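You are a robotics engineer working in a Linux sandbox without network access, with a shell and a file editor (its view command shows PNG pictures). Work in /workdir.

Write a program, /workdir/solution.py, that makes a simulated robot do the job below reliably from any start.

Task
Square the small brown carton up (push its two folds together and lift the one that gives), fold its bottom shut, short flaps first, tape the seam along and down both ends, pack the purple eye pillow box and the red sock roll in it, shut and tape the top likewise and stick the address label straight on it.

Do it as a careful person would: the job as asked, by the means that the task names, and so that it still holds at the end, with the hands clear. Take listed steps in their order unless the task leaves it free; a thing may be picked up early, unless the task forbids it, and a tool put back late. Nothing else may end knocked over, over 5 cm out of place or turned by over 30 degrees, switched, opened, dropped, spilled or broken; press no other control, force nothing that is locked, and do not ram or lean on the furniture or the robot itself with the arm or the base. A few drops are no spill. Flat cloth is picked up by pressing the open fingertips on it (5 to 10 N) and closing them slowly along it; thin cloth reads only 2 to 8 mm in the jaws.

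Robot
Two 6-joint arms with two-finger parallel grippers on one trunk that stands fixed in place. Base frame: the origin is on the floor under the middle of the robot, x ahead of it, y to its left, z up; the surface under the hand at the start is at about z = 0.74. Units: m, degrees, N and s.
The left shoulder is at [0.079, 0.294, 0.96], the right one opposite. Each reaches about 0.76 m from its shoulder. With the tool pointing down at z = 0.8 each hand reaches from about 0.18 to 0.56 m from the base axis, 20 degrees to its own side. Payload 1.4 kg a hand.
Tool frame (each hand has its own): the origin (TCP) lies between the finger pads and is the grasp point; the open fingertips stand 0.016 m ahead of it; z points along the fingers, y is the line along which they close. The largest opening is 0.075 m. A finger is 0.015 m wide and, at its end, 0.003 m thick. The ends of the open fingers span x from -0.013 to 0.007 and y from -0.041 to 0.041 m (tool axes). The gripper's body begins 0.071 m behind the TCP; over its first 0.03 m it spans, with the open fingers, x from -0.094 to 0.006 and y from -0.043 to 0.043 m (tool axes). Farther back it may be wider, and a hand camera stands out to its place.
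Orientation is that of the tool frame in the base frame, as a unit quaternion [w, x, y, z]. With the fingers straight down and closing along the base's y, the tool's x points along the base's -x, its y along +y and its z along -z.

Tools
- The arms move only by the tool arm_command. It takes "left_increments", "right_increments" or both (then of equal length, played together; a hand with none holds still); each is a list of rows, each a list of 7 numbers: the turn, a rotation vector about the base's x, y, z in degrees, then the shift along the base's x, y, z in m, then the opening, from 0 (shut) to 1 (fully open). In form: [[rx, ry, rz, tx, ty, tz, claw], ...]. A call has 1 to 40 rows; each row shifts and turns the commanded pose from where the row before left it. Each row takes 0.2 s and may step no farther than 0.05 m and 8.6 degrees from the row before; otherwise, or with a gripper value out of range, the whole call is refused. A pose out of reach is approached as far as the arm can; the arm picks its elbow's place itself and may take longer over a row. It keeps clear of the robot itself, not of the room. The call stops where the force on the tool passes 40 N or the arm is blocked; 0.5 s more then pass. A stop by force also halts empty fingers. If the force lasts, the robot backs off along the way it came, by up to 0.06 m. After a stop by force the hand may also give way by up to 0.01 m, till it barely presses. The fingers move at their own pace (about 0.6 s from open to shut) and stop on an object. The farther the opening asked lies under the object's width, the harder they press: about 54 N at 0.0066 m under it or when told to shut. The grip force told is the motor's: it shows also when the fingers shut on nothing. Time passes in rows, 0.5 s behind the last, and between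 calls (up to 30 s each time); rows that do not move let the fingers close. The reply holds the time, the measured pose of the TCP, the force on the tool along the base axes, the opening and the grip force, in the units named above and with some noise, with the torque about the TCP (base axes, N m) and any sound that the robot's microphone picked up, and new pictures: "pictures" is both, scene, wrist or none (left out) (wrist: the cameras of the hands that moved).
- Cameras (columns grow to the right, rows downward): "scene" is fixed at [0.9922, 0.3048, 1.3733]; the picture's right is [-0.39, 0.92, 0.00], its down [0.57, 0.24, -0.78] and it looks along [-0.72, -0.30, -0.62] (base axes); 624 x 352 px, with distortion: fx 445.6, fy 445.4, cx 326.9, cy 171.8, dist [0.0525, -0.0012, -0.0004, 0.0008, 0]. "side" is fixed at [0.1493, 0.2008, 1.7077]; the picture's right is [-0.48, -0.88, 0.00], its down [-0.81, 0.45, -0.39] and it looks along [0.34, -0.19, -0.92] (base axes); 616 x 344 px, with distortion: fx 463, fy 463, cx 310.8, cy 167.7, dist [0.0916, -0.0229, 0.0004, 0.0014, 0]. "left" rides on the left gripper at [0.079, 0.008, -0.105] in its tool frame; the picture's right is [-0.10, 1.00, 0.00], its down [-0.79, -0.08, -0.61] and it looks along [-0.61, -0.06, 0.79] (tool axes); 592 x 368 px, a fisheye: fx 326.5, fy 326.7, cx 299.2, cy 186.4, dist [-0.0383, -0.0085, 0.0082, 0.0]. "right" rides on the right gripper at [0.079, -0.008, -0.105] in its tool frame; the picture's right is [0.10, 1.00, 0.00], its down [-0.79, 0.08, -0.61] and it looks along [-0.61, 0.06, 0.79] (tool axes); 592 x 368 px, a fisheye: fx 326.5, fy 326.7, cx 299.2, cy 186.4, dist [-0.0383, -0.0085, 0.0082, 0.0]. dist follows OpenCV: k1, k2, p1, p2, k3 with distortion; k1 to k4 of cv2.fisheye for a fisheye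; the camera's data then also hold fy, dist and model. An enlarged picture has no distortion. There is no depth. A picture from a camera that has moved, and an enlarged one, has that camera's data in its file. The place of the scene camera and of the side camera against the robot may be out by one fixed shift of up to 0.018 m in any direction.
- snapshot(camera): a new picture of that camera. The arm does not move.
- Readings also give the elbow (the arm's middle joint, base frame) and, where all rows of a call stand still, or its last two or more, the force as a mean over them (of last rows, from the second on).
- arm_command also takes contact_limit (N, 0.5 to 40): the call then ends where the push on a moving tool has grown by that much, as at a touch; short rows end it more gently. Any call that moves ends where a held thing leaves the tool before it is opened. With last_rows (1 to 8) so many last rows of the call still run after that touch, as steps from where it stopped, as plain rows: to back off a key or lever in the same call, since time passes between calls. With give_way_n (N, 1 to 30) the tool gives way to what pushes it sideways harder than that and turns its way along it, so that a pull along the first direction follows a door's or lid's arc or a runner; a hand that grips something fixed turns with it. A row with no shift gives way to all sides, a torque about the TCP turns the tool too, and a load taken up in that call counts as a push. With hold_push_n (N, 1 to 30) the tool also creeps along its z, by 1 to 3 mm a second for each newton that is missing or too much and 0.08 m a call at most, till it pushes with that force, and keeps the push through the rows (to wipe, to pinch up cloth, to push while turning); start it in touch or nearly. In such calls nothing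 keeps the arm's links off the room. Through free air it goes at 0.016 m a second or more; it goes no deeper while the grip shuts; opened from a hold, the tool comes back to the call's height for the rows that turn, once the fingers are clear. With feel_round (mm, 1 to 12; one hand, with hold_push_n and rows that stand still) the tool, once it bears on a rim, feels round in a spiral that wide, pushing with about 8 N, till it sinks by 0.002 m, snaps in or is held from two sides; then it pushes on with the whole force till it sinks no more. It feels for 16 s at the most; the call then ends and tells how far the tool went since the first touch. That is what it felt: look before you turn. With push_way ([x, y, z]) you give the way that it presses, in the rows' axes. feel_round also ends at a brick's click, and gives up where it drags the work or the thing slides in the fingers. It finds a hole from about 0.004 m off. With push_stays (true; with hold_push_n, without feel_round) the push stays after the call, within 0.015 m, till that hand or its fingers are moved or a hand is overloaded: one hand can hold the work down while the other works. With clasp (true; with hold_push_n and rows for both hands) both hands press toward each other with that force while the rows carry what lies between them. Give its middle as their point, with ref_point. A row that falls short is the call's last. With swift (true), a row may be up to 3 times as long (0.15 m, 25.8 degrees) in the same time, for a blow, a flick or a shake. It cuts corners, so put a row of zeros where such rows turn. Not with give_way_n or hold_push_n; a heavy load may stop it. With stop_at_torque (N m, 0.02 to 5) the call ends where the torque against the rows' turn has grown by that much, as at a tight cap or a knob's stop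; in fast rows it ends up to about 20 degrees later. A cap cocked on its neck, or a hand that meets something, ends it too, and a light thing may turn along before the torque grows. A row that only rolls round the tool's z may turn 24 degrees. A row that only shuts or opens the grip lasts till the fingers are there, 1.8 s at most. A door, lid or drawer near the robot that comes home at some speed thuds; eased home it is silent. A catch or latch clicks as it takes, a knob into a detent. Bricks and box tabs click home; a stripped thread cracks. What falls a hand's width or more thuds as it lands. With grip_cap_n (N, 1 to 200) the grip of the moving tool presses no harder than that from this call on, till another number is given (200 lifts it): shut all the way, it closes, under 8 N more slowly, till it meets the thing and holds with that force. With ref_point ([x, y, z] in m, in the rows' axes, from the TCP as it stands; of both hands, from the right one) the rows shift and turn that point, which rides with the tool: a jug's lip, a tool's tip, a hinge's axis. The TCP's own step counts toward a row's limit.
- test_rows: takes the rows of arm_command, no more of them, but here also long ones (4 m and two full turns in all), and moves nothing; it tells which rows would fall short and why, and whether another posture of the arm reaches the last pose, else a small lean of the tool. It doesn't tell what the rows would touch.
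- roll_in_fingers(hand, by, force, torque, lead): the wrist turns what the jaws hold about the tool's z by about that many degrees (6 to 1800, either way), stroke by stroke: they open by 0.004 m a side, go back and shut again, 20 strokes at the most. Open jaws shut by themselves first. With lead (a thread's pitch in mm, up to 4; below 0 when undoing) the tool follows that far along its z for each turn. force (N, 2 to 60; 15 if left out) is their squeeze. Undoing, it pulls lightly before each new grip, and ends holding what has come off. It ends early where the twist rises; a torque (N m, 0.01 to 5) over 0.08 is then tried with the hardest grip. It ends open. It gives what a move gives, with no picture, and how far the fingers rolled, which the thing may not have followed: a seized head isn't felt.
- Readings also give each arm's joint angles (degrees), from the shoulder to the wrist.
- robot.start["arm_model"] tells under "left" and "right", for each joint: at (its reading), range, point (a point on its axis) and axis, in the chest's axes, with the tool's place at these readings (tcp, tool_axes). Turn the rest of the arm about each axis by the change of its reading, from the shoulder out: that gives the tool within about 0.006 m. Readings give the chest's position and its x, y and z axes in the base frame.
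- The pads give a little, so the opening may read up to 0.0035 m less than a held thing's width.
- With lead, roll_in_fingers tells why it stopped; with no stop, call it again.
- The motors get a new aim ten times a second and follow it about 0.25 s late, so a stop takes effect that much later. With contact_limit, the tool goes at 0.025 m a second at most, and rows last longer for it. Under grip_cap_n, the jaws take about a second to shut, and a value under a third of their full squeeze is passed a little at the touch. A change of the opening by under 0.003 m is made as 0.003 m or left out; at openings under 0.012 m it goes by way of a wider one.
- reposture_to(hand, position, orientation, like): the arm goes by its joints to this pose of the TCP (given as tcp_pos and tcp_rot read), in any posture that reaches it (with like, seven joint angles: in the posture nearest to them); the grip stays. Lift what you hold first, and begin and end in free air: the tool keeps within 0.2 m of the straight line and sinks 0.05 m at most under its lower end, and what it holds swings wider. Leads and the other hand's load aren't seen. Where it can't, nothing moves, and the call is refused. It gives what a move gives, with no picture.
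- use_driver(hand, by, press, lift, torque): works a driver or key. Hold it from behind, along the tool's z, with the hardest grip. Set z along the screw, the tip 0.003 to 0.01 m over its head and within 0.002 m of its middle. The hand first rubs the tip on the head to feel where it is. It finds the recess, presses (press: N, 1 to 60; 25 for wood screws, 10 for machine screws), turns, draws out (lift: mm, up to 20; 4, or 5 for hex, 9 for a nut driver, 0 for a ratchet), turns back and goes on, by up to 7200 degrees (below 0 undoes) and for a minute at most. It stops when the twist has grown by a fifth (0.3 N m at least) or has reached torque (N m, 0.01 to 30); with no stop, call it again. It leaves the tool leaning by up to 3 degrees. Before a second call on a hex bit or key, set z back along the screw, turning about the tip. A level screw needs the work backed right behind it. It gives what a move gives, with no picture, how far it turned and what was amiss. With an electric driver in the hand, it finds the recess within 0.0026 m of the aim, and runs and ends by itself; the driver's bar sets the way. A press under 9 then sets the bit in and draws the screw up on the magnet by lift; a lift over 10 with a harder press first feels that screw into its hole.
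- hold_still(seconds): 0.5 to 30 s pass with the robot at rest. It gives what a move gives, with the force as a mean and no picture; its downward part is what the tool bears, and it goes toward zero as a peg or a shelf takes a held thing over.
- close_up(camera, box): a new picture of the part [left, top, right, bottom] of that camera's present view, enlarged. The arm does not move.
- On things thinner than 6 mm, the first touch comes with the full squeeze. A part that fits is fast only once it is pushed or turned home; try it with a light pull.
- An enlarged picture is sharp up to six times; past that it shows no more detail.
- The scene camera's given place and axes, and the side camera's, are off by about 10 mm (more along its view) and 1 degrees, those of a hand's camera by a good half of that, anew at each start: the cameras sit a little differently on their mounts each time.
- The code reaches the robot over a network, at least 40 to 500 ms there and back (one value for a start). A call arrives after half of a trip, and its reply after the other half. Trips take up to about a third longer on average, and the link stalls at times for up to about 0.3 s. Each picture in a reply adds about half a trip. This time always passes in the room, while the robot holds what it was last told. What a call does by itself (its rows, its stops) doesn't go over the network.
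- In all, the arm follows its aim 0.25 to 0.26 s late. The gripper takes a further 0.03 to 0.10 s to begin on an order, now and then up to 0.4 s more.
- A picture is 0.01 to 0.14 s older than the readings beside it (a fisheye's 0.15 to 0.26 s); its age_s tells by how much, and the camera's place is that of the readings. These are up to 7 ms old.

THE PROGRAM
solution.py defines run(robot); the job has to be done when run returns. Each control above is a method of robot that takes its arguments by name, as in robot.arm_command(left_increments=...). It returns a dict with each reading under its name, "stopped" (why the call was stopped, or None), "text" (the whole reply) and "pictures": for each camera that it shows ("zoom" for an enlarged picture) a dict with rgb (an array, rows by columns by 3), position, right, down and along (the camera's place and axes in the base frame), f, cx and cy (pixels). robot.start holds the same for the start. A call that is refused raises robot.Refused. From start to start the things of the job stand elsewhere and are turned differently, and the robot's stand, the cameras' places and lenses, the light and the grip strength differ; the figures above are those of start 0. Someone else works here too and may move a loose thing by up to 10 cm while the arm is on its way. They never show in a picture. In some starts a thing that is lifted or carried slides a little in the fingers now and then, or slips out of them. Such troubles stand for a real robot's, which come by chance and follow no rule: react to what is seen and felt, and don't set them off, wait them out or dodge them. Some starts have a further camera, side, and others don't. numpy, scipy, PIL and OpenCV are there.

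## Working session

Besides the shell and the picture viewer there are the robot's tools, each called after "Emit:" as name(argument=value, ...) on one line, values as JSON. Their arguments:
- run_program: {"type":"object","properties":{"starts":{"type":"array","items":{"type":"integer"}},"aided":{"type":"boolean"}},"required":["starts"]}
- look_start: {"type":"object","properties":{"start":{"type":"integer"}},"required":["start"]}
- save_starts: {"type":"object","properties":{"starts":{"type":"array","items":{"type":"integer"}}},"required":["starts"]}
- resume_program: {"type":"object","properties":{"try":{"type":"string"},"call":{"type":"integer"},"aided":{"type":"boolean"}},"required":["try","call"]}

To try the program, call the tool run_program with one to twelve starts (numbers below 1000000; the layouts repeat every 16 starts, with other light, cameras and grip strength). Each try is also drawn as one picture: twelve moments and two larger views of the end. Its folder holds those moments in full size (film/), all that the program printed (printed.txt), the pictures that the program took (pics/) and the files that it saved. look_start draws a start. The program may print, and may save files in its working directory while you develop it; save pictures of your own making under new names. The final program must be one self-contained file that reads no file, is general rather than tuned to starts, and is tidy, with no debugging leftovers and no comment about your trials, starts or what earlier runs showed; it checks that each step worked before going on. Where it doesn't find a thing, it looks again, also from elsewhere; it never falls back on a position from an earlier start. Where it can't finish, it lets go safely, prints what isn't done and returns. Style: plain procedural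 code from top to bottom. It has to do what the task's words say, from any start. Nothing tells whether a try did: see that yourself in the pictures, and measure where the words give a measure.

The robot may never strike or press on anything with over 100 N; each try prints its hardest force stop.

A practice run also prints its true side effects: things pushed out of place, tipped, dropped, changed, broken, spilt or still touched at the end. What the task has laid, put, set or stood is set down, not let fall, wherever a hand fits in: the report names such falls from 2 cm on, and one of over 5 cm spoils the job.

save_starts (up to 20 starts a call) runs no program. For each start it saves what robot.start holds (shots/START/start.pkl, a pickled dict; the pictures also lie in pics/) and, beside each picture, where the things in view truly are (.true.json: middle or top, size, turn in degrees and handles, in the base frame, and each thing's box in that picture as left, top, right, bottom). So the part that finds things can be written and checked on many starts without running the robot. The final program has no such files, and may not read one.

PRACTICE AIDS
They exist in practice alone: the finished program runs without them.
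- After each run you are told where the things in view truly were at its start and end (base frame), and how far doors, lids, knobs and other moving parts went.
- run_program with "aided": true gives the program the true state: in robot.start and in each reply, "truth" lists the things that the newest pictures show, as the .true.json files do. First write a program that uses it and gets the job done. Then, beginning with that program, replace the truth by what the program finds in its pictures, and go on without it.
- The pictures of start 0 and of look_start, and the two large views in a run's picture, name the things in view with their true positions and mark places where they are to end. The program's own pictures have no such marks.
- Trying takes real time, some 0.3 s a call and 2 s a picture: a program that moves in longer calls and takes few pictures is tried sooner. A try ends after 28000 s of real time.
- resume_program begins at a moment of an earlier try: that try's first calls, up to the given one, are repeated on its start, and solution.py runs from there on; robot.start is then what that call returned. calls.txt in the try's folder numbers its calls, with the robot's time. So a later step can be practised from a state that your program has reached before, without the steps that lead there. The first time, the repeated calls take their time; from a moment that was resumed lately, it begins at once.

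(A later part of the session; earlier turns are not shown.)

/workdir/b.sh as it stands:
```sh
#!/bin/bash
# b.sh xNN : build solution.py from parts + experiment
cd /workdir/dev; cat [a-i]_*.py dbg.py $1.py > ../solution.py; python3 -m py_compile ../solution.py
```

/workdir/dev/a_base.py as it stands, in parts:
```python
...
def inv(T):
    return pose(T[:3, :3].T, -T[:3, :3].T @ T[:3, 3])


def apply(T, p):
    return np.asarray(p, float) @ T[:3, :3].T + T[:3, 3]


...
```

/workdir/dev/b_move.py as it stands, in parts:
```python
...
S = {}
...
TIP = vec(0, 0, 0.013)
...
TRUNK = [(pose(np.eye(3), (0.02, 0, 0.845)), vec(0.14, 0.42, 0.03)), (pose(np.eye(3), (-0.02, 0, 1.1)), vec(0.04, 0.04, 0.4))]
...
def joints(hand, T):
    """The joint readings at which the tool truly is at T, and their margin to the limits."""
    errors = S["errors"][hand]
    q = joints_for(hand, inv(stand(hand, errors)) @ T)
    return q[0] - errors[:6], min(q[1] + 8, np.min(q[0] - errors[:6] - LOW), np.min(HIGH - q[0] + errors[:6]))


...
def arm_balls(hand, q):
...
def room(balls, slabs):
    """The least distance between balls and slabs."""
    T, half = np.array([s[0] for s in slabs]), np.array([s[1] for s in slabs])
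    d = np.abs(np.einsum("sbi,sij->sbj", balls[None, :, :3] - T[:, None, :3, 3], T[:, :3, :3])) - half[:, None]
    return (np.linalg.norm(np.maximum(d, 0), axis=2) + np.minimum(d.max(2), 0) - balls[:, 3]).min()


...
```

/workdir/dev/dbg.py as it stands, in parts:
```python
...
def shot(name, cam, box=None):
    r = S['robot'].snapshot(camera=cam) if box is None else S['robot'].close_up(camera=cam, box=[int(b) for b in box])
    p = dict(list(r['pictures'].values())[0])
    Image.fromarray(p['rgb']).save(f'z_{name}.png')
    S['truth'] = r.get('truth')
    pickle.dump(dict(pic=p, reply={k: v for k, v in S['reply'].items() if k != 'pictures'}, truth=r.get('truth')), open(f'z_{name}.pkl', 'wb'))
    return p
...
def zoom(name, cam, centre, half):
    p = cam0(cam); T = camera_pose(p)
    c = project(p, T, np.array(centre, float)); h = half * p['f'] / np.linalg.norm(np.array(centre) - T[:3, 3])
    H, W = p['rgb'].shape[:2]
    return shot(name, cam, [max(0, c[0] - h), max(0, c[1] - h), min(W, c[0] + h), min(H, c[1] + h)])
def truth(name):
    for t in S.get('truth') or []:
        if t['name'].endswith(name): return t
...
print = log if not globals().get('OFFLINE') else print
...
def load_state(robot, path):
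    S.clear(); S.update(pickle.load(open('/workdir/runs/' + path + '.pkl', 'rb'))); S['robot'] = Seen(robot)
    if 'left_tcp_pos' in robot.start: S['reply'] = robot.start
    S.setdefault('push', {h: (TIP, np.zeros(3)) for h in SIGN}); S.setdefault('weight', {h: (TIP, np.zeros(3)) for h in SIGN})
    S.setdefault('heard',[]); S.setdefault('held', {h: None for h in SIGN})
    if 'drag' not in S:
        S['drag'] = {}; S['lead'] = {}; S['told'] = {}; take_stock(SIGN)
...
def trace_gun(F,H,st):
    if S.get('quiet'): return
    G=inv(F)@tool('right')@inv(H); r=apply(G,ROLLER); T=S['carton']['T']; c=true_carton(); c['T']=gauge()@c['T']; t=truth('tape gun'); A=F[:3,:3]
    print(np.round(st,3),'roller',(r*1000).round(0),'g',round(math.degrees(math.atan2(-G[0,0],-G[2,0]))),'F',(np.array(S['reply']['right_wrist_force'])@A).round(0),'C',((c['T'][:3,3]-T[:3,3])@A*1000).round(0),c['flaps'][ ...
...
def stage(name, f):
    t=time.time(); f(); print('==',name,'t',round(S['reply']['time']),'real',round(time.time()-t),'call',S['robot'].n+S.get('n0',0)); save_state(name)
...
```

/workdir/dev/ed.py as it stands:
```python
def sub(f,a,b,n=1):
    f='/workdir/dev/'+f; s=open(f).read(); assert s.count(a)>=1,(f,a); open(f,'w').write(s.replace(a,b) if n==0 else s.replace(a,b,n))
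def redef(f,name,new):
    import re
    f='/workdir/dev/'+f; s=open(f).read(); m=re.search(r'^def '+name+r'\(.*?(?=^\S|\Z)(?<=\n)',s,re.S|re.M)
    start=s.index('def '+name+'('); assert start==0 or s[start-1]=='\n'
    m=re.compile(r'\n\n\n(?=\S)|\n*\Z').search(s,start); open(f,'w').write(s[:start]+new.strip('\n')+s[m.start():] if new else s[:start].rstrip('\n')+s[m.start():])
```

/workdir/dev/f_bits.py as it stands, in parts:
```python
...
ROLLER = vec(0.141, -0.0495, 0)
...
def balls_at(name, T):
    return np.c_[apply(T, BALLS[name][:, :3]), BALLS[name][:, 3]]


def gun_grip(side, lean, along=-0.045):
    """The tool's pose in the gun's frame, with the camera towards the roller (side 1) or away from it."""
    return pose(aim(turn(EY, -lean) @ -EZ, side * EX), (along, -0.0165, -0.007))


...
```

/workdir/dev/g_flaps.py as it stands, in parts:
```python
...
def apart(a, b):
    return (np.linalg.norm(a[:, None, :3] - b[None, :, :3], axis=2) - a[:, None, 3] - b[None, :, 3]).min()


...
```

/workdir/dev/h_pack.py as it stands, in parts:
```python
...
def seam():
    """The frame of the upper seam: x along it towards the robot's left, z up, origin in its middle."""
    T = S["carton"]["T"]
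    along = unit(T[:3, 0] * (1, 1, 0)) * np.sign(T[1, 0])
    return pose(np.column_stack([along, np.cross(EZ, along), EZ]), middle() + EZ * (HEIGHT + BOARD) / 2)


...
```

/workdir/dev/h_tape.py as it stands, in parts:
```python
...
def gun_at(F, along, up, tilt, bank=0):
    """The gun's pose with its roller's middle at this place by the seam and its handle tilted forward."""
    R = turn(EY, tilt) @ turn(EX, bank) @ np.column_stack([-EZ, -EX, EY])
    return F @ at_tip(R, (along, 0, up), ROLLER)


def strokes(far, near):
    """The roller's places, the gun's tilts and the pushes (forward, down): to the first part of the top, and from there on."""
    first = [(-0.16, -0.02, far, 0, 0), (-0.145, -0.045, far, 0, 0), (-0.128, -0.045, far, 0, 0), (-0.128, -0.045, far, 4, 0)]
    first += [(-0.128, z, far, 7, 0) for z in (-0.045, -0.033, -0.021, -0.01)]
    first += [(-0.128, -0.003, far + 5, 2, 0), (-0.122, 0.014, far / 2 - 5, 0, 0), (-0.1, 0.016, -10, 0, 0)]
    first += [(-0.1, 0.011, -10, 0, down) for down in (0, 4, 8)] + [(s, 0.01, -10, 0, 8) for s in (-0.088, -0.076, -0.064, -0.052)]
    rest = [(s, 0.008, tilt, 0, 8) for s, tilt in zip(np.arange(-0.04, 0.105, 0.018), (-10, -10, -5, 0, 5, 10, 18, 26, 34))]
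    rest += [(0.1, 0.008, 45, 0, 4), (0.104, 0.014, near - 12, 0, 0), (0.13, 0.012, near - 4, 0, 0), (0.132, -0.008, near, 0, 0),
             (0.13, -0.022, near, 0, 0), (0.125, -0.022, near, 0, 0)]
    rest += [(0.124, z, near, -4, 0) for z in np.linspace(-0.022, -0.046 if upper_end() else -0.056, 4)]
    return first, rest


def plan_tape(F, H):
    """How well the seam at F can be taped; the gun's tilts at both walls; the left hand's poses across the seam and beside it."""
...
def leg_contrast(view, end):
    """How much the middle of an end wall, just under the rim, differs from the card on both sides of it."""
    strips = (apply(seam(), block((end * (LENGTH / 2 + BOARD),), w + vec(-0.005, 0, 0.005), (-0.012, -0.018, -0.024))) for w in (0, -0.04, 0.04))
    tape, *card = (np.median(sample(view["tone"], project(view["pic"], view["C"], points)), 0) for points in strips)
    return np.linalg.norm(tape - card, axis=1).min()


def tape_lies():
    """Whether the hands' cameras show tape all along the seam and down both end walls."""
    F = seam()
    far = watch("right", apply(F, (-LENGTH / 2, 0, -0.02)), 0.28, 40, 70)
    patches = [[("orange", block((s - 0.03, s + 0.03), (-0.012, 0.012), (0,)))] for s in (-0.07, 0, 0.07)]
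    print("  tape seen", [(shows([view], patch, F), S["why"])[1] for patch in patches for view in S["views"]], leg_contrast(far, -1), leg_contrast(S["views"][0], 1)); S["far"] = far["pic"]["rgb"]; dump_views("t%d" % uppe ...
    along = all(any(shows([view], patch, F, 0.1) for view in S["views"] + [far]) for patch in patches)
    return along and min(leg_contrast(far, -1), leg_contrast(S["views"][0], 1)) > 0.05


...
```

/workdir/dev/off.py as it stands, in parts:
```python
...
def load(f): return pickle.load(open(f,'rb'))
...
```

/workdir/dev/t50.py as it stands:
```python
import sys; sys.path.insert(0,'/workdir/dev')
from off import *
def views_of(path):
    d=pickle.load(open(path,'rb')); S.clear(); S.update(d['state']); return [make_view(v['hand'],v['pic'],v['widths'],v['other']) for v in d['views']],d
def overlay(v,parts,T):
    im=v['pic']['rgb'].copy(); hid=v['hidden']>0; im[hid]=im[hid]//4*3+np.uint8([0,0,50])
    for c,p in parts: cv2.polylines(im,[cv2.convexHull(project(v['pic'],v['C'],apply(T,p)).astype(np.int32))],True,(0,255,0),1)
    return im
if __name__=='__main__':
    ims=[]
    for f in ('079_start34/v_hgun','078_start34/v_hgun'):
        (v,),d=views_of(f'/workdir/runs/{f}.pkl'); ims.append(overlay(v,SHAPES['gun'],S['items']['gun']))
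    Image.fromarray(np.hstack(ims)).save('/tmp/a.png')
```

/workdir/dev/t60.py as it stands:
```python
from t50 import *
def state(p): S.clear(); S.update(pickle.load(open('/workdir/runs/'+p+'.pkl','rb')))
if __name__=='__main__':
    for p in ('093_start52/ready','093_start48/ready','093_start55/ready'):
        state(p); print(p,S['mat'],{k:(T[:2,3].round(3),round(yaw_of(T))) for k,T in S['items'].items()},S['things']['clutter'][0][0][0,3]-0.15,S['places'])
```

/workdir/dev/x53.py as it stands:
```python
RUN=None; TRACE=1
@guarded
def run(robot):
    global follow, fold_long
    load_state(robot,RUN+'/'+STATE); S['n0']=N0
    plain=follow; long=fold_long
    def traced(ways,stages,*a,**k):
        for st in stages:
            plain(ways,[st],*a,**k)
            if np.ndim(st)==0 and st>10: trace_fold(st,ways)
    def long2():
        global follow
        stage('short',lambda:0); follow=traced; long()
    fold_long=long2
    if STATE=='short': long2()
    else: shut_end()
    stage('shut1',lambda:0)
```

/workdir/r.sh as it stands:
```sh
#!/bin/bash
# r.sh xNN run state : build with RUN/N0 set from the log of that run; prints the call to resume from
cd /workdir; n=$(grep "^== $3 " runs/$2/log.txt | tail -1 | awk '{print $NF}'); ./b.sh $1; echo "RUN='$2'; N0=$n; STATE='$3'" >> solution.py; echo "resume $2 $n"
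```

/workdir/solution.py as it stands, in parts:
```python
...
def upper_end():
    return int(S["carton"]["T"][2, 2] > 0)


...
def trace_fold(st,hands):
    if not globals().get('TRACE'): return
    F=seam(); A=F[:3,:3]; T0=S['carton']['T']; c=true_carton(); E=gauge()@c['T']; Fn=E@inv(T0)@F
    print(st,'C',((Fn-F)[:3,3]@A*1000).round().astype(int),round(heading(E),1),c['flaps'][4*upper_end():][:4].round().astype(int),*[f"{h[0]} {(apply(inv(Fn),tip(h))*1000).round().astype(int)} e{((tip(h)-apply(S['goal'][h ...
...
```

```bash
cd /workdir/dev && cat > t70.py <<'E'
from t60 import *
for n in (65,74,75,77,67,72,73):
    state(f'098_start{n}/shut1'); F=seam(); H=gun_grip(1,15)
    r,far,near,across,B=plan_tape(F,H); M=inv(F)@B
    G=gun_at(F,0.124,-0.056,near); S['claw'].update(left=0,right=0.3); S['load']['right']=balls_at('gun',inv(H))
    rb=arm_balls('right',joints('right',G@H)[0]); lb=arm_balls('left',joints('left',B)[0])
    print(n,round(r,2),near,'tip',(apply(M,TIP)*1000).round(),'z',M[:3,2].round(2),'x',M[:3,0].round(2),'apart',round(apart(rb,lb),3),'q',joints('right',G@H)[0].round(),'trunk',round(room(rb[:-3],TRUNK),3),'roller',apply(G,ROLLER).round(3))
E
python3 t70.py
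```

```text
65 0.65 52 tip [ 40. -58.   2.] z [-0.59  0.49 -0.64] x [ 0.75  0.03 -0.66] apart 0.037 q [ 84.  11. 125. -29. 144. -41.] trunk 0.027 roller [0.334 0.006 0.863]
74 0.54 52 tip [ 40. -58.   2.] z [-0.59  0.49 -0.64] x [ 0.75  0.03 -0.66] apart 0.037 q [ 86.   8. 128. -33. 143. -39.] trunk 0.021 roller [0.326 0.004 0.863]
75 0.58 52 tip [ 40. -58.   2.] z [-0.59  0.49 -0.64] x [ 0.75  0.03 -0.66] apart 0.037 q [ 85.   7. 131. -33. 139. -41.] trunk 0.022 roller [0.329 0.002 0.863]
77 0.65 52 tip [ 40. -58.   2.] z [-0.59  0.49 -0.64] x [ 0.75  0.03 -0.66] apart 0.037 q [ 83.  10. 127. -29. 144. -40.] trunk 0.031 roller [ 0.336 -0.008  0.863]
67 0.55 52 tip [ 40. -58.   2.] z [-0.59  0.49 -0.64] x [ 0.75  0.03 -0.66] apart 0.037 q [ 82.  11. 125. -30. 143. -38.] trunk 0.029 roller [ 0.336 -0.007  0.863]
72 0.65 52 tip [ 40. -58.   2.] z [-0.59  0.49 -0.64] x [ 0.75  0.03 -0.66] apart 0.037 q [ 86.   9. 126. -31. 143. -35.] trunk 0.024 roller [0.328 0.001 0.863]
73 0.63 52 tip [ 40. -58.   2.] z [-0.59  0.49 -0.64] x [ 0.75  0.03 -0.66] apart 0.037 q [ 81.   8. 129. -33. 141. -37.] trunk 0.038 roller [ 0.344 -0.021  0.863]
```

View /workdir/runs/098_start73/film/10_470s.png

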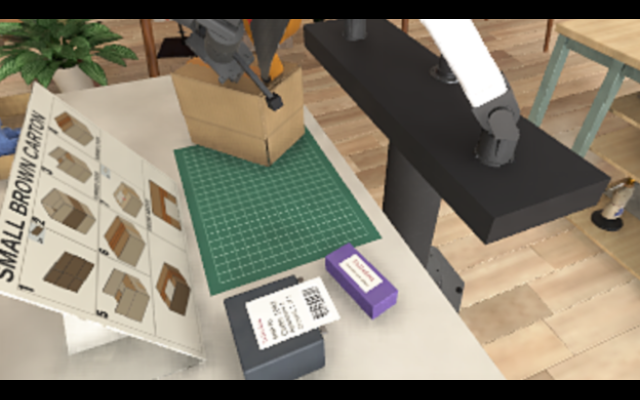

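```bash
cd /workdir && cat > dev/x54.py <<'E'
RUN=None
@guarded
def run(robot):
    global move
    load_state(robot,RUN+'/'+STATE); S['n0']=N0
    plain=move; H=gun_grip(1,15); n=[0]
    def traced(paths,*a,**k):
        plain(paths,*a,**k)
        if S['held']['right'] and 'right' in paths:
            F=seam(); G=inv(F)@S['goal']['right']@inv(H); r=apply(G,ROLLER)
            if 0.09<r[0]<0.15 and abs(r[1])<0.02 and r[2]<0.03:
                trace_gun(F,H,(r[0],r[2],math.degrees(math.atan2(-G[0,0],-G[2,0])))); print('    ',S['heard'][-2:],len(S['heard']),S['lead']['right'].round(),S['robot'].n+N0)
                if r[2]<-0.02 and n[0]<6:
                    n[0]+=1
                    if n[0] in (1,4,6): zoom('g%d'%n[0],'scene',apply(F,(0.11,0,0.03)),0.14)
    move=traced
    stage('tape1',tape_end)
E
./r.sh x54 098_start73 shut1
```

```text
resume 098_start73 220
```

Emit:
resume_program(try="098_start73", call=220, aided=true)

```text
start 73: the program ran to its end; ended at 540 s after 131 calls; force stops 0; side effects: none; picture: runs/099_start73/film.png
truly, at the start (base frame, m): small brown carton middle [0.366, 0.178, 0.742], turned -90.0 degrees; purple eye pillow box middle [0.371, 0.389, 0.758], turned 14.0 degrees; small brown carton inside top [0.322, 0.178, 0.818], turned -90.0 degrees; red sock roll middle [0.389, -0.138, 0.76], turned -99.0 degrees; address label middle [0.502, 0.436, 0.815], turned -90.0 degrees; small brown carton back bottom flap middle [0.277, 0.028, 0.751], turned to 0.0 degrees (shut 90.0, open 0.0); small brown carton back wall middle [0.366, 0.028, 0.751], turned to 178.0 degrees (shut 90.0, open 0.0); small brown carton front bottom flap middle [0.277, 0.178, 0.742], turned to 0.0 degrees (shut 90.0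, open 0.0); small brown carton back top flap middle [0.454, 0.028, 0.751], turned to 0.0 degrees (shut 90.0, open 0.0); small brown carton left bottom flap middle [0.281, 0.213, 0.748], turned to 0.0 degrees (shut 90.0, open 0.0); small brown carton left wall middle [0.366, 0.213, 0.748], turned to 2.0 degrees (shut 90.0, open 0.0); small brown carton front top flap middle [0.455, 0.178, 0.742], turned to 0.0 degrees (shut 90.0, open 0.0); small brown carton left top flap middle [0.451, 0.213, 0.748], turned to 0.0 degrees (shut 90.0, open 0.0); label feeder middle [0.528, 0.436, 0.777], turned -90.0 degrees; red tape gun middle [0.483, -0.312, 0.769], turned 26.0 degrees
truly, at the end (base frame, m): small brown carton middle [0.369, -0.157, 0.866], turned -50.0 degrees; purple eye pillow box middle [0.371, 0.389, 0.758], turned 14.0 degrees; small brown carton inside top [0.427, -0.107, 0.911], turned -50.0 degrees; red sock roll middle [0.345, -0.32, 0.76], turned -101.0 degrees; address label middle [0.502, 0.436, 0.815], turned -90.0 degrees; small brown carton left bottom flap middle [0.381, -0.054, 0.913], turned to 90.0 degrees (shut 90.0, open 0.0); small brown carton right bottom flap middle [0.478, -0.164, 0.913], turned to 90.0 degrees (shut 90.0, open 0.0); small brown carton right wall middle [0.502, -0.194, 0.866], turned to 87.6 degrees (shut 90.0, open 0.0); small brown carton left wall middle [0.357, -0.024, 0.866], turned to 87.6 degrees (shut 90.0, open 0.0); small brown carton front bottom flap middle [0.398, -0.132, 0.917], turned to 90.3 degrees (shut 90.0, open 0.0); small brown carton back bottom flap middle [0.461, -0.087, 0.917], turned to 90.3 degrees (shut 90.0, open 0.0); small brown carton back wall middle [0.49, -0.062, 0.866], turned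 to 92.4 degrees (shut 90.0, open 0.0); small brown carton right top flap middle [0.502, -0.195, 0.782], turned to -0.0 degrees (shut 90.0, open 0.0); small brown carton left top flap middle [0.358, -0.025, 0.782], turned to 1.3 degrees (shut 90.0, open 0.0); small brown carton front top flap middle [0.369, -0.156, 0.778], turned to 0.6 degrees (shut 90.0, open 0.0); red tape gun middle [0.437, -0.465, 0.769], turned 48.0 degrees
truly, parts that move: small brown carton back bottom flap turns from 90 (shut) to 0 (open) degrees: 0 at the start, -0.6 to 90.3 on the way, 90.3 at the end; small brown carton back wall turns from 90 (shut) to 0 (open) degrees: 178 at the start, 45 to 178 on the way, 92.4 at the end; small brown carton front bottom flap turns from 90 (shut) to 0 (open) degrees: 0 at the start, -0.1 to 90.3 on the way, 90.3 at the end; small brown carton back top flap turns from 90 (shut) to 0 (open) degrees: 0 at the start, 0 to 1.9 on the way, 1.4 at the end; small brown carton left bottom flap turns from 90 (shut) to 0 (open) degrees: 0 at the start, 0 to 148.2 on the way, 90 at the end; small brown carton left wall turns from 90 (shut) to 0 (open) degrees: 2 at the start, 2 to 135 on the way, 87.6 at the end; small brown carton front top flap turns from 90 (shut) to 0 (open) degrees: 0 at the start, -0.1 to 2.2 on the way, 0.6 at the end; small brown carton left top flap turns from 90 (shut) to 0 (open) degrees: 0 at the start, 0 to 2.1 on the way, 1.3 at the end
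```

```bash
cd /workdir && cat runs/099_start73/log.txt | cut -c1-200 | tail -42; cat mont.py
```

```text
9 see t 382 mid [ 0.427 -0.114  0.867] hd 40.5 sk 87.3 sh 0.76 [42 90 45 90] | off [4 0 0] 0.3 sk 88 [40 88 45 89]
tape 0.63 -50 52 [0.66 0.97 1.04 0.69]
gun [ 0.433 -0.47 ] 49 0.64/0.99 off [-1 -1  0] 1.4 tilt 0
   shift 6 gun [ 2. -1.] 0.91/0.39 [1. 1. 0.]
   shift 7 gun [ 4. -1.] 0.96/0.31 [1. 1. 0.]
took gun 1.03 0.0218 [ 3. -0.  1.]
  slid gun [0. 0. 0.] 0.0218
[ 0.104  0.008 34.   ] roller [101.   2.  10.] g 34 F [-4.  3.  2.] C [ 5. -1. -0.] [90. 90. 90. 90.] slip [-3. -2.  1.]
     ['rip', 'rip'] 14 [ 1.  0. -1.  3. -1.  2.] 287
[ 0.1    0.008 45.   ] roller [106.  -2.  11.] g 44 F [-3. -0.  1.] C [ 5. -1. -0.] [90. 90. 90. 90.] slip [-2. -4.  0.]
     ['rip', 'rip'] 15 [ 1.  0. -1.  2. -2.  3.] 291
[ 0.104  0.014 40.   ] roller [110.  -3.  13.] g 39 F [ 1.  0. -6.] C [ 5. -1. -0.] [90. 90. 90. 90.] slip [ 1. -3. -1.]
     ['rip', 'rip'] 15 [ 1.  0. -0.  2. -1.  2.] 294
[ 0.13   0.012 48.   ] roller [133.   4.   1.] g 47 F [-3.  2. -6.] C [ 5. -1. -0.] [90. 90. 90. 90.] slip [-1. -5. -0.]
     ['rip', 'rip'] 15 [ 0.  0.  0.  2. -1.  2.] 297
[ 0.132 -0.008 52.   ] roller [135.  -1.  -6.] g 52 F [-0. -1. -2.] C [ 5. -1. -0.] [90. 90. 90. 90.] slip [-1. -5.  0.]
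     ['rip', 'rip'] 15 [ 0.  0. -1.  1.  1.  0.] 300
[ 0.13  -0.022 52.   ] roller [132.  -2. -21.] g 52 F [ 0.  3. -1.] C [ 5. -1. -0.] [90. 90. 90. 90.] slip [ 0. -5. -0.]
     ['rip', 'rip'] 15 [ 0.  0. -0.  1.  1.  0.] 303
[ 0.125 -0.022 52.   ] roller [131.  -2. -26.] g 52 F [ 3. -1. -7.] C [ 5. -1. -0.] [90. 90. 90. 90.] slip [ 2. -5. -1.]
     ['rip', 'rip'] 15 [ 0.  0. -0.  1.  0. -0.] 308
[ 0.124 -0.022 52.   ] roller [128.  -1. -24.] g 51 F [ 7.  0. -6.] C [ 5. -1. -0.] [90. 90. 90. 90.] slip [ 4. -5. -1.]
     ['rip', 'rip'] 16 [-0. -0. -0.  2.  1. -0.] 311
[ 0.124 -0.033 52.   ] roller [128.  -1. -26.] g 51 F [ 6.  1. -1.] C [ 5. -1. -0.] [90. 90. 90. 90.] slip [ 3. -5.  0.]
     ['rip', 'rip'] 16 [ 0. -0. -1.  2.  1. -0.] 314
[ 0.124 -0.045 52.   ] roller [128.  -3. -41.] g 52 F [6. 0. 1.] C [ 5. -1. -0.] [90. 90. 90. 90.] slip [ 3. -6.  0.]
     ['rip', 'rip'] 17 [ 0.  1. -0.  2.  1. -0.] 318
[ 0.124 -0.056 52.   ] roller [128.  -3. -55.] g 52 F [ 5. -1. -1.] C [ 5. -1. -0.] [90. 90. 90. 90.] slip [ 3. -5.  1.]
     ['rip', 'rip'] 17 [ 0.  1. -0.  3.  1.  0.] 321
[ 0.124 -0.056 52.    -4.     0.   ] roller [128.  -3. -55.] g 52 F [ 5. -1. -1.] C [ 4. -1. -0.] [90. 90. 90. 90.] slip [ 3. -5. -0.]
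[ 0.124 -0.056 46.   ] roller [128.  -2. -56.] g 46 F [ 9. -3. -4.] C [ 4. -1. -0.] [90. 90. 90. 90.] slip [ 3. -5. -0.]
     ['rip', 'rip'] 17 [ 0.  1. -0.  3.  1.  1.] 327
  ! 108 496.0 heard: snap
[ 0.124 -0.056 40.   ] roller [128.  -0. -58.] g 40 F [ 8. -2. -5.] C [ 4. -0. -0.] [90. 90. 90. 90.] slip [ 3. -4. -1.]
     ['rip', 'snap'] 18 [ 0.  0. -0.  4.  1.  1.] 330
heard ['rip', 'rip', 'rip', 'rip', 'rip', 'rip', 'rip', 'rip', 'rip', 'rip', 'rip', 'rip', 'rip', 'rip', 'rip', 'rip', 'rip', 'snap'] (0.124, np.float64(-0.056), 40)
[ 0.145 -0.056 40.   ] roller [145.   7. -64.] g 40 F [-4.  3. -7.] C [ 4. -0. -0.] [90. 90. 90. 90.] slip [-1. -4. -1.]
     ['rip', 'snap'] 18 [ 1.  0. -0.  4.  2.  1.] 333
10 see t 536 mid [ 0.423 -0.11   0.867] hd 38.9 sk 90.0 sh 0.53 [90 90 90 90] | off [-1  0  0] 1.2 sk 88 [90 90 90 90]
  tape seen ['1.00/1.00', '0.99/0.81', '1.00/1.00', '1.00/1.00', '1.00/1.00', '0.85/1.00'] 0.03406722 0.5647403
TROUBLE the tape does not lie along the seam and down both ends [('stage', 2557), ('tape_end', 2221)]
import sys
from PIL import Image, ImageDraw
def mont(files,out,cols=3,scale=1.0):
    ims=[Image.open(f).convert('RGB') for f in files]
    w=max(i.width for i in ims); h=max(i.height for i in ims)
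    w=int(w*scale);h=int(h*scale)
    rows=(len(ims)+cols-1)//cols
    M=Image.new('RGB',(w*cols,h*rows))
    for k,(im,f) in enumerate(zip(ims,files)):
        im=im.resize((int(im.width*scale),int(im.height*scale)),Image.LANCZOS)
        d=ImageDraw.Draw(im); d.rectangle([0,0,150,11],fill='black'); d.text((1,0),f.split('/')[-1],fill='yellow')
        M.paste(im,((k%cols)*w,(k//cols)*h))
    M.save(out)
if __name__=='__main__':
    mont(sys.argv[4:],sys.argv[1],int(sys.argv[2]),float(sys.argv[3]))
```

```bash
cd /workdir && python3 - <<'E'
import pickle
from PIL import Image
d=pickle.load(open('runs/099_start73/v_t0.pkl','rb'))
for i,v in enumerate(d['views']): Image.fromarray(v['pic']['rgb']).save(f'runs/099_start73/z_v{i}.png')
E
python3 mont.py m.png 3 0.75 runs/099_start73/z_g1.png runs/099_start73/z_g4.png runs/099_start73/z_g6.png runs/099_start73/z_v?.png; python3 -c "
from PIL import Image; print(Image.open('/workdir/m.png').size)"
```

```text
(1404, 552)
```

View /workdir/m.png

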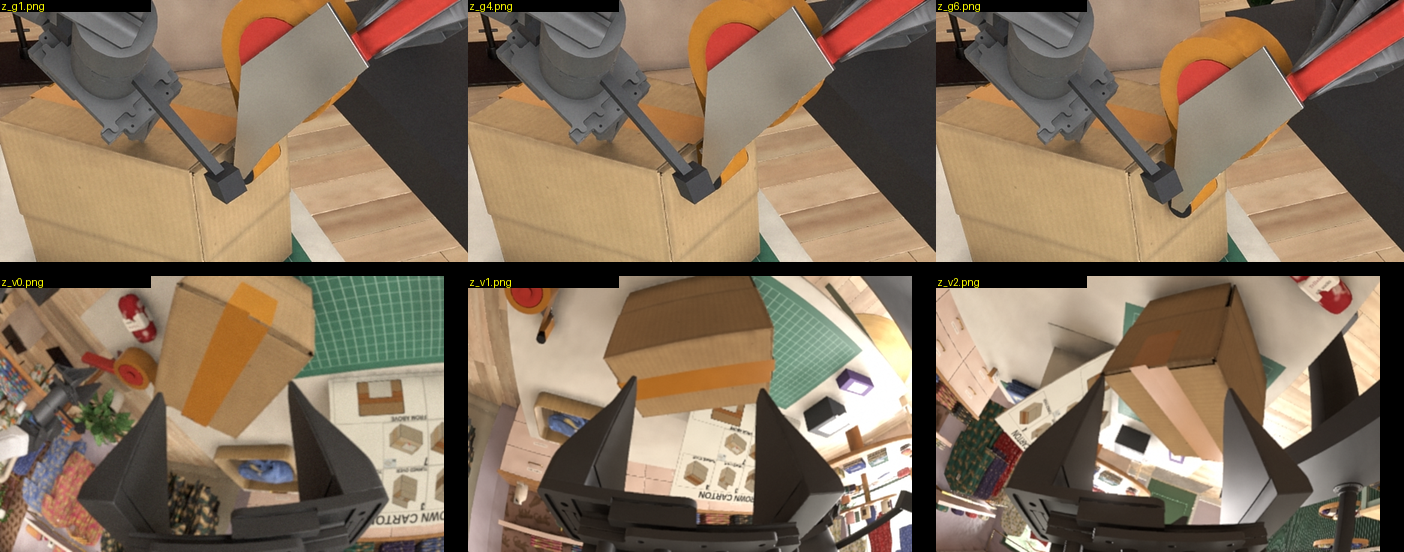

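```bash
cd /workdir && cat > dev/x55.py <<'E'
RUN=None
@guarded
def run(robot):
    load_state(robot,RUN+'/'+STATE); F=seam()
    print({k:v for k,v in robot.start.items() if 'right' in k})
    zoom('a','scene',apply(F,(0.12,0,0.0)),0.07); shot('r','right'); shot('l','left')
    try: zoom('b','side',apply(F,(0.12,0,0.0)),0.08)
    except Exception as e: print(e)
    print(truth('tape gun'))
E
./r.sh x55 098_start73 shut1; ls runs/098_start{67,72,73}/pics | grep -c side;  ls runs/098_start73/pics | grep side | head -2
```

```text
resume 098_start73 220
24
000_side.json
000_side.png
```

Emit:
resume_program(try="098_start73", call=295, aided=true)

```text
start 73: the program ran to its end; ended at 486 s after 6 calls; force stops 0; side effects: mail carton back bottom is still touched; mail gun is still touched; picture: runs/100_start73/film.png
truly, at the start (base frame, m): small brown carton middle [0.366, 0.178, 0.742], turned -90.0 degrees; purple eye pillow box middle [0.371, 0.389, 0.758], turned 14.0 degrees; small brown carton inside top [0.322, 0.178, 0.818], turned -90.0 degrees; red sock roll middle [0.389, -0.138, 0.76], turned -99.0 degrees; address label middle [0.502, 0.436, 0.815], turned -90.0 degrees; small brown carton back bottom flap middle [0.277, 0.028, 0.751], turned to 0.0 degrees (shut 90.0, open 0.0); small brown carton back wall middle [0.366, 0.028, 0.751], turned to 178.0 degrees (shut 90.0, open 0.0); small brown carton front bottom flap middle [0.277, 0.178, 0.742], turned to 0.0 degrees (shut 90.0, open 0.0); small brown carton back top flap middle [0.454, 0.028, 0.751], turned to 0.0 degrees (shut 90.0, open 0.0); small brown carton left bottom flap middle [0.281, 0.213, 0.748], turned to 0.0 degrees (shut 90.0, open 0.0);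 small brown carton left wall middle [0.366, 0.213, 0.748], turned to 2.0 degrees (shut 90.0, open 0.0); small brown carton front top flap middle [0.455, 0.178, 0.742], turned to 0.0 degrees (shut 90.0, open 0.0); small brown carton left top flap middle [0.451, 0.213, 0.748], turned to 0.0 degrees (shut 90.0, open 0.0); label feeder middle [0.528, 0.436, 0.777], turned -90.0 degrees; red tape gun middle [0.483, -0.312, 0.769], turned 26.0 degrees
truly, at the end (base frame, m): small brown carton middle [0.37, -0.156, 0.866], turned -49.0 degrees; purple eye pillow box middle [0.371, 0.389, 0.758], turned 14.0 degrees; small brown carton inside top [0.428, -0.106, 0.911], turned -49.0 degrees; red sock roll middle [0.345, -0.32, 0.76], turned -101.0 degrees; address label middle [0.502, 0.436, 0.815], turned -90.0 degrees; small brown carton back bottom flap middle [0.461, -0.086, 0.917], turned to 90.3 degrees (shut 90.0, open 0.0); small brown carton left bottom flap middle [0.381, -0.054, 0.913], turned to 90.1 degrees (shut 90.0, open 0.0); red tape gun middle [0.3, 0.056, 1.035], turned -49.0 degrees; small brown carton back wall middle [0.49, -0.061, 0.866], turned to 92.4 degrees (shut 90.0, open 0.0); small brown carton front bottom flap middle [0.399, -0.131, 0.917], turned to 90.3 degrees (shut 90.0, open 0.0); small brown carton left wall middle [0.357, -0.024, 0.866], turned to 87.6 degrees (shut 90.0, open 0.0); small brown carton right bottom flap middle [0.479, -0.164, 0.913], turned to 90.0 degrees (shut 90.0, open 0.0); small brown carton back top flap middle [0.489, -0.062, 0.778], turned to 1.9 degrees (shut 90.0, open 0.0); small brown carton left top flap middle [0.358, -0.024, 0.781], turned to 1.3 degrees (shut 90.0, open 0.0); small brown carton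 right wall middle [0.503, -0.194, 0.866], turned to 87.6 degrees (shut 90.0, open 0.0); small brown carton front top flap middle [0.37, -0.156, 0.778], turned to -0.1 degrees (shut 90.0, open 0.0)
truly, parts that move: small brown carton back bottom flap turns from 90 (shut) to 0 (open) degrees: 0 at the start, 0 to 90.3 on the way, 90.3 at the end; small brown carton back wall turns from 90 (shut) to 0 (open) degrees: 178 at the start, 92.4 to 178 on the way, 92.4 at the end; small brown carton front bottom flap turns from 90 (shut) to 0 (open) degrees: 0 at the start, 0 to 90.3 on the way, 90.3 at the end; small brown carton back top flap turns from 90 (shut) to 0 (open) degrees: 0 at the start, 0 to 1.9 on the way, 1.9 at the end; small brown carton left bottom flap turns from 90 (shut) to 0 (open) degrees: 0 at the start, 0 to 90.1 on the way, 90.1 at the end; small brown carton left wall turns from 90 (shut) to 0 (open) degrees: 2 at the start, 2 to 87.6 on the way, 87.6 at the end; small brown carton front top flap turns from 90 (shut) to 0 (open) degrees: 0 at the start, -0.1 to 0.3 on the way, -0.1 at the end; small brown carton left top flap turns from 90 (shut) to 0 (open) degrees: 0 at the start, 0 to 1.3 on the way, 1.3 at the end
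```

```bash
cd /workdir && cat runs/100_start73/log.txt | cut -c1-600; python3 mont.py m.png 2 1 runs/100_start73/z_?.png
```

```text
{'right_tcp_pos': [0.2697, 0.0925, 1.0498], 'right_tcp_rot': [0.665, -0.472, 0.568, -0.111], 'right_wrist_force': [-7.6, 7.4, 15.7], 'right_moment': [-1.12, -0.15, -0.42], 'right_grip_width': 0.0218, 'right_finger_force': 55.9, 'right_joint angles': [81.2, 5.9, 0.0, 125.8, -33.4, 140.7, -42.7], 'right_elbow': [0.0669, -0.2531, 1.2231], "right joints allow a turn about the tool's z of": [160.0, -80.0]}
{'name': 'red tape gun', 'centre': [0.3, 0.056, 1.035], 'size': [0.307, 0.125, 0.058], 'yaw': -49.0, 'tilt': 91, 'foot_top_z': [0.893, 1.177], 'handles': [[0.244, 0.121, 1.076]]}
```

View /workdir/m.png

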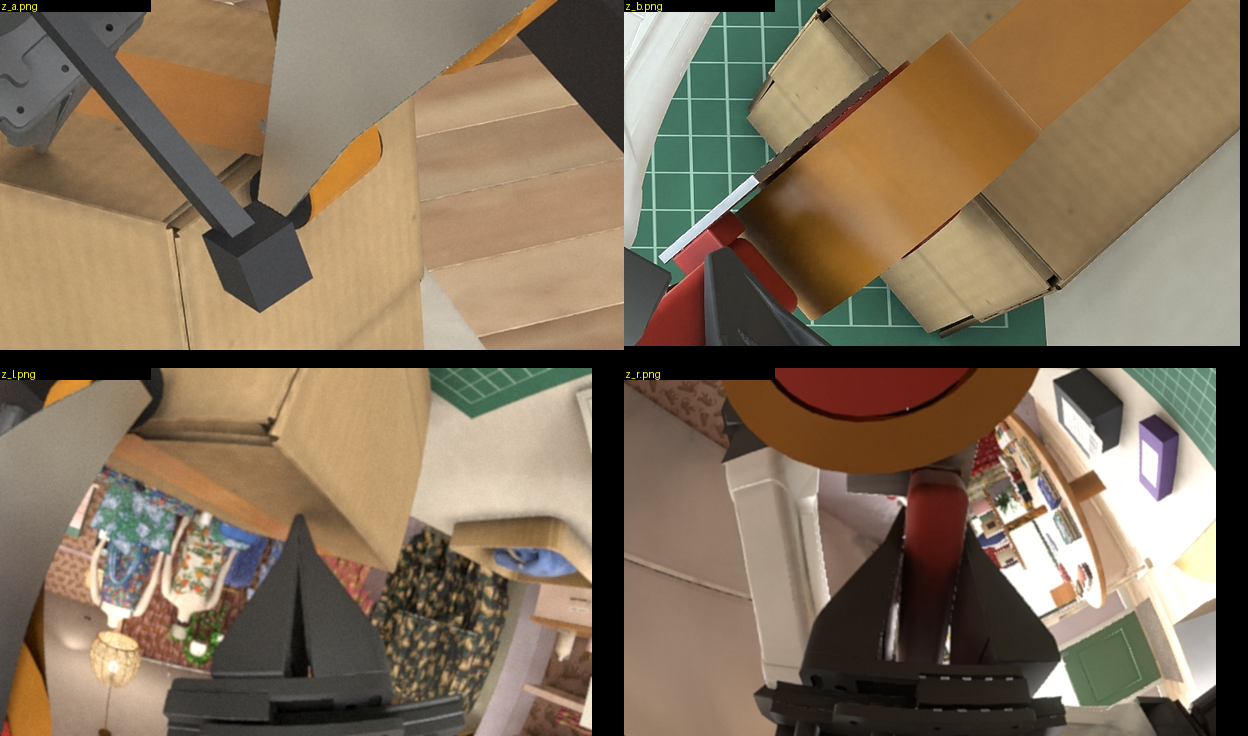

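```bash
cd /workdir && grep -H "tape seen" runs/0{8,9}*/log.txt | sed 's/runs.//; s/.log.txt: *tape seen//' | awk '{print $1,$(NF-1),$NF}' | tr '\n' ';'; echo; sed -n '/== shut1/,/== tape1/p' runs/098_start76/log.txt | cut -c1-250 | head -16
```

```text
082_start34 '1.00/1.00', '-0.57/1.00'];083_start34 0.11714643 0.40580624;092_start34 0.14389661 0.48437253;093_start48 0.18936169 0.33801427;093_start48 0.3608268 0.49846515;093_start52 0.1395798 0.4563022;093_start52 0.34198105 0.56648487;093_start54 0.11102318 0.3208906;098_start65 0.13261627 0.33986542;098_start74 0.10667844 0.5438754;098_start75 0.107304156 0.54021984;098_start76 0.01174977 0.028968899;098_start76 0.12452414 0.41875157;098_start77 0.14857034 0.39991844;099_start73 0.03406722 0.5647403;
== shut1 t 367 real 96 call 224
9 see t 370 mid [ 0.413 -0.111  0.867] hd 40.0 sk 86.7 sh 0.78 [39 90 42 90] | off [ 1 -1  0] 0.4 sk 87 [40 89 42 88]
tape 0.64 -42 52 [0.64 0.97 1.04 0.71]
gun [ 0.481 -0.466] 50 0.63/1.00 off [-4  7  0] 2.1 tilt 0
   shift 6 gun [ 2. -2.] 0.91/0.48 [ 3. -7.  0.]
   shift 7 gun [ 3. -2.] 0.91/0.42 [ 3. -7.  0.]
took gun 1.03 0.0219 [ 1.   0.  -2.5]
  slid gun [ 3.  0. -3.] 0.0218
  ! 294 460.3 heard: snap
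[ 0.124 -0.056 52.    -4.     0.   ] roller [126.  -1. -55.] g 52 F [ 5.  0. -4.] C [ 2. -1. -0.] [79. 90. 90. 90.] slip [ 4. -6.  1.]
heard ['rip', 'rip', 'snap'] (0.124, np.float64(-0.056), 52, -4, 0)
  ! 314 494.8 right hand out of reach, approached as far as the arm can: row 1 (row 1: the arm can't take that pose from this posture; short by 0.0 m and 4.0 degrees)
10 see t 508 mid [ 0.407 -0.116  0.867] hd 40.9 sk 90.0 sh 0.62 [90 90 90 90] | off [-5 -8  0] 1.1 sk 88 [79 89 79 89]
  tape seen ['-0.59/1.00', '-0.60/0.99', '0.46/1.00', '-0.11/1.00', '-0.59/1.00', '-0.60/1.00'] 0.01174977 0.028968899
RETRY t 513 call 323 the tape does not lie along the seam and down both ends ['tape_end']
== trouble1 323
```

```bash
cd /workdir
cd dev && python3 - <<'E'
from ed import *
sub('h_tape.py','''(0.104, 0.014, near - 12, 0, 0), (0.13, 0.012, near - 4, 0, 0), (0.132, -0.008, near, 0, 0),
             (0.13, -0.022, near, 0, 0), (0.125, -0.022, near, 0, 0)]
    rest += [(0.124, z, near, -4, 0) for z in np.linspace(-0.022, -0.046 if upper_end() else -0.056, 4)]''',
'''(0.104, 0.014, near - 12, 0, 0), (0.138, 0.014, near - 4, 0, 0), (0.142, -0.006, near, 0, 0)]
    rest += [(s, -0.024, near, 0, 0) for s in (0.141, 0.133, 0.125)]
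    rest += [(0.124, z, near, -4, 0) for z in np.linspace(-0.024, -0.046 if upper_end() else -0.056, 4)]''')
sub('h_tape.py','return along and min(leg_contrast(far, -1), leg_contrast(S["views"][0], 1)) > 0.05','return along and leg_contrast(far, -1) > 0.022 and leg_contrast(S["views"][0], 1) > 0.08')
sub('x53.py',"if np.ndim(st)==0 and st>10: trace_fold(st,ways)","""if np.ndim(st) or st>10: trace_fold(st,ways)
            if st in globals().get('PICS',()): S['k']=S.get('k',0)+1; zoom('f%d'%S['k'],'scene',apply(seam(),(0,0,0.04)),0.17); [shot('w%d'%S['k'],h) for h in ways if h=='right']""")
E
cd ..; ./r.sh x53 098_start65 sock; echo "PICS=[(0,0),27]" >> solution.py; sed -n '/== sock/,/RETRY/p' runs/098_start65/log.txt | cut -c1-150
```

```text
resume 098_start65 463
== sock t 752 real 61 call 463
18 see t 758 mid [0.422 0.015 0.792] hd 41.9 sk 90.0 sh 0.72 [3 0 0 3] | off [-1  3  0] 0.2 sk 87 [1 1 1 0]
  rated 1.16
19 see t 802 mid [0.418 0.015 0.792] hd 40.6 sk 90.0 sh 0.70 [ 3 87  0 75] | off [-5  2  0] 0.9 sk 87 [ 0 89  0 75]
  rated 0.5
  rated hold 0.6
  ! 534 852.1 stopped in row 3 (right hand): the arm was blocked; the commanded pose is now the measured one
RETRY t 852 call 534 a move was stopped in row 3 (right hand): the arm was blocked; the commanded pose is now the measured one ['shut_end', 'fold_long
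```

```bash
cd /workdir && grep "^== sock" runs/098_start65/log.txt
```

```text
== sock t 752 real 61 call 463
```

Emit:
resume_program(try="098_start65", call=463, aided=true)

```text
start 65: the program ran to its end; ended at 853 s after 113 calls; force stops 0; side effects: mail carton back top is still touched; mail carton front top is still touched; picture: runs/101_start65/film.png
truly, at the start (base frame, m): small brown carton middle [0.478, -0.006, 0.742], turned -100.0 degrees; purple eye pillow box middle [0.428, 0.217, 0.758], turned 174.0 degrees; small brown carton inside top [0.434, 0.002, 0.818], turned -100.0 degrees; red sock roll middle [0.425, -0.303, 0.76], turned -84.0 degrees; address label middle [0.576, 0.331, 0.815], turned -94.0 degrees; small brown carton back bottom flap middle [0.364, -0.138, 0.751], turned to 0.0 degrees (shut 90.0, open 0.0); small brown carton left bottom flap middle [0.401, 0.043, 0.748], turned to 0.0 degrees (shut 90.0, open 0.0); small brown carton back wall middle [0.452, -0.154, 0.751], turned to 178.0 degrees (shut 90.0, open 0.0); small brown carton front bottom flap middle [0.391, 0.01, 0.742], turned to 0.0 degrees (shut 90.0, open 0.0); small brown carton left wall middle [0.484, 0.028, 0.748], turned to 2.0 degrees (shut 90.0, open 0.0); small brown carton back top flap middle [0.539, -0.169, 0.751], turned to 0.0 degrees (shut 90.0, open 0.0); small brown carton front top flap middle [0.566, -0.022, 0.742], turned to 0.0 degrees (shut 90.0, open 0.0); small brown carton left top flap middle [0.568, 0.013, 0.748], turned to 0.0 degrees (shut 90.0, open 0.0); label feeder middle [0.602, 0.329, 0.777], turned -94.0 degrees
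truly, at the end (base frame, m): small brown carton middle [0.279, 0.009, 0.789], turned 24.0 degrees; purple eye pillow box middle [0.344, -0.054, 0.779], turned 114.0 degrees; small brown carton inside top [0.322, -0.061, 0.755], turned 24.0 degrees; red sock roll middle [0.318, -0.008, 0.773], turned -67.0 degrees; address label middle [0.576, 0.331, 0.815], turned -94.0 degrees; small brown carton back top flap middle [0.321, -0.137, 0.893], turned to -12.9 degrees (shut 90.0, open 0.0); small brown carton right top flap middle [0.361, -0.032, 0.872], turned to 75.5 degrees (shut 90.0, open 0.0); small brown carton right wall middle [0.41, -0.016, 0.828], turned to 87.5 degrees (shut 90.0, open 0.0); small brown carton back wall middle [0.343, -0.129, 0.808], turned to 92.5 degrees (shut 90.0, open 0.0); small brown carton right bottom flap middle [0.39, -0.032, 0.773], turned to 89.7 degrees (shut 90.0, open 0.0); small brown carton front top flap middle [0.257, 0.002, 0.874], turned to 12.4 degrees (shut 90.0, open 0.0); small brown carton back bottom flap middle [0.344, -0.094, 0.755], turned to 90.0 degrees (shut 90.0, open 0.0); small brown carton left top flap middle [0.232, -0.088, 0.824], turned to 88.8 degrees (shut 90.0, open 0.0); small brown carton left bottom flap middle [0.26, -0.088, 0.734], turned to 89.7 degrees (shut 90.0, open 0.0); small brown carton left wall middle [0.213, -0.105, 0.768], turned to 87.5 degrees (shut 90.0, open 0.0); label feeder middle [0.602, 0.329, 0.777], turned -94.0 degrees
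truly, parts that move: small brown carton back bottom flap turns from 90 (shut) to 0 (open) degrees: 0 at the start, -1 to 90.3 on the way, 90 at the end; small brown carton left bottom flap turns from 90 (shut) to 0 (open) degrees: 0 at the start, 0 to 154.5 on the way, 89.7 at the end; small brown carton back wall turns from 90 (shut) to 0 (open) degrees: 178 at the start, 45 to 178 on the way, 92.5 at the end; small brown carton front bottom flap turns from 90 (shut) to 0 (open) degrees: 0 at the start, 0 to 90.3 on the way, 90 at the end; small brown carton left wall turns from 90 (shut) to 0 (open) degrees: 2 at the start, 2 to 135 on the way, 87.5 at the end; small brown carton back top flap turns from 90 (shut) to 0 (open) degrees: 0 at the start, -13 to 5.8 on the way, -12.9 at the end; small brown carton front top flap turns from 90 (shut) to 0 (open) degrees: 0 at the start, 0 to 27.9 on the way, 12.4 at the end; small brown carton left top flap turns from 90 (shut) to 0 (open) degrees: 0 at the start, 0 to 153 on the way, 88.8 at the end
```

```bash
cd /workdir; cat runs/101_start65/log.txt | cut -c1-200; python3 mont.py m.png 3 0.75 runs/101_start65/z_[fw]?.png
```

```text
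18 see t 758 mid [0.421 0.015 0.792] hd 42.0 sk 90.0 sh 0.70 [3 0 0 3] | off [-2  3  0] 0.2 sk 87 [1 1 1 0]
  rated 1.16
19 see t 801 mid [0.415 0.017 0.792] hd 42.1 sk 90.0 sh 0.63 [ 3 87  0 78] | off [-8  2  0] 1.1 sk 87 [ 0 89  0 76]
== short t 801 real 0 call 497
  rated 0.7
  rated hold 0.6
(0.07, 0.008) C [-3 -5  0] 43.2 [ 0 89  0 76] r [-50  61  69] e[ 0 -1  6]
(0.045, 0.008) C [-3 -5  0] 43.2 [ 0 89  0 76] r [-51  61  37] e[ 0 -1 -1]
(0.025, 0.008) C [-3 -5  0] 43.2 [ 0 89  0 76] r [-50  63  19] e[0 0 1]
(0.012, 0.008) C [-3 -5  0] 43.2 [ 0 89  0 79] r [-51  62   6] e[0 0 1]
(0.005, 0.008) C [-3 -5  0] 43.2 [ 0 89  0 85] r [-49  62  -2] e[1 0 0]
(0, 0.004) C [-3 -5  0] 43.2 [ 0 89  2 86] r [-50  59  -3] e[ 0 -4  4]
(0, 0) C [-3 -4  0] 43.1 [ 0 89  2 86] r [-50  57  -3] e[ 1 -5  3]
18 C [-3 -4  0] 43.0 [ 8 89  2 86] l [-41 -74  47] e[  1 -12   0]
27 C [-4 -3  1] 42.8 [13 89  3 86] l [-41 -70  47] e[  1 -13   3]
36 C [-9  4  2] 38.9 [16 89  6 88] l [-40 -67  46] e[-7 -7  8]
36 C [-9  5  2] 38.5 [17 89  6 88] l [-40 -65  45] e[-7 -4  7]
45 C [-10   3   0] 38.2 [17 89  4 88] l [-40 -68  36] e[ -9 -16  -1]
54 C [-10   3   0] 38.2 [17 89  4 88] l [-39 -68  33] e[ -8 -20   2]
63 C [-10   3   0] 38.2 [17 89  4 88] l [-39 -68  33] e[ -8 -23   9]
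72 C [-10   3   0] 38.2 [18 89  4 88] l [-39 -68  31] e[ -8 -25  14]
81 C [-10   3   0] 38.2 [18 89  4 88] l [-38 -69  28] e[ -7 -27  18]
90 C [-10   3   0] 38.3 [18 89  4 88] l [-38 -69  27] e[ -7 -26  23]
90 C [-9  4  0] 38.4 [28 89  4 88] l [-37 -64  24] e[ -6 -21  20]
(0.005, 0.008) C [ 2 40  0] 43.7 [14 89  4 89] r [-48  47  -3] e[ 7 29 -1]
(0.05, 0.008) C [ 8 56 13] 52.0 [11 89  1 84] r [-52  48   3] e[  3  36 -17]
(0.098, 0.008) C [ 7 67 22] 60.6 [16 89  1 84] r [-56  53  40] e[ -2  21 -11]
  ! 113 852.9 stopped in row 20 (right hand): the arm was blocked; the commanded pose is now the measured one
TROUBLE a move was stopped in row 20 (right hand): the arm was blocked; the commanded pose is now the measured one [('shut_end', 1859), ('long2', 2599), ('fold_long', 1833), ('come_to', 1770), ('trave
```

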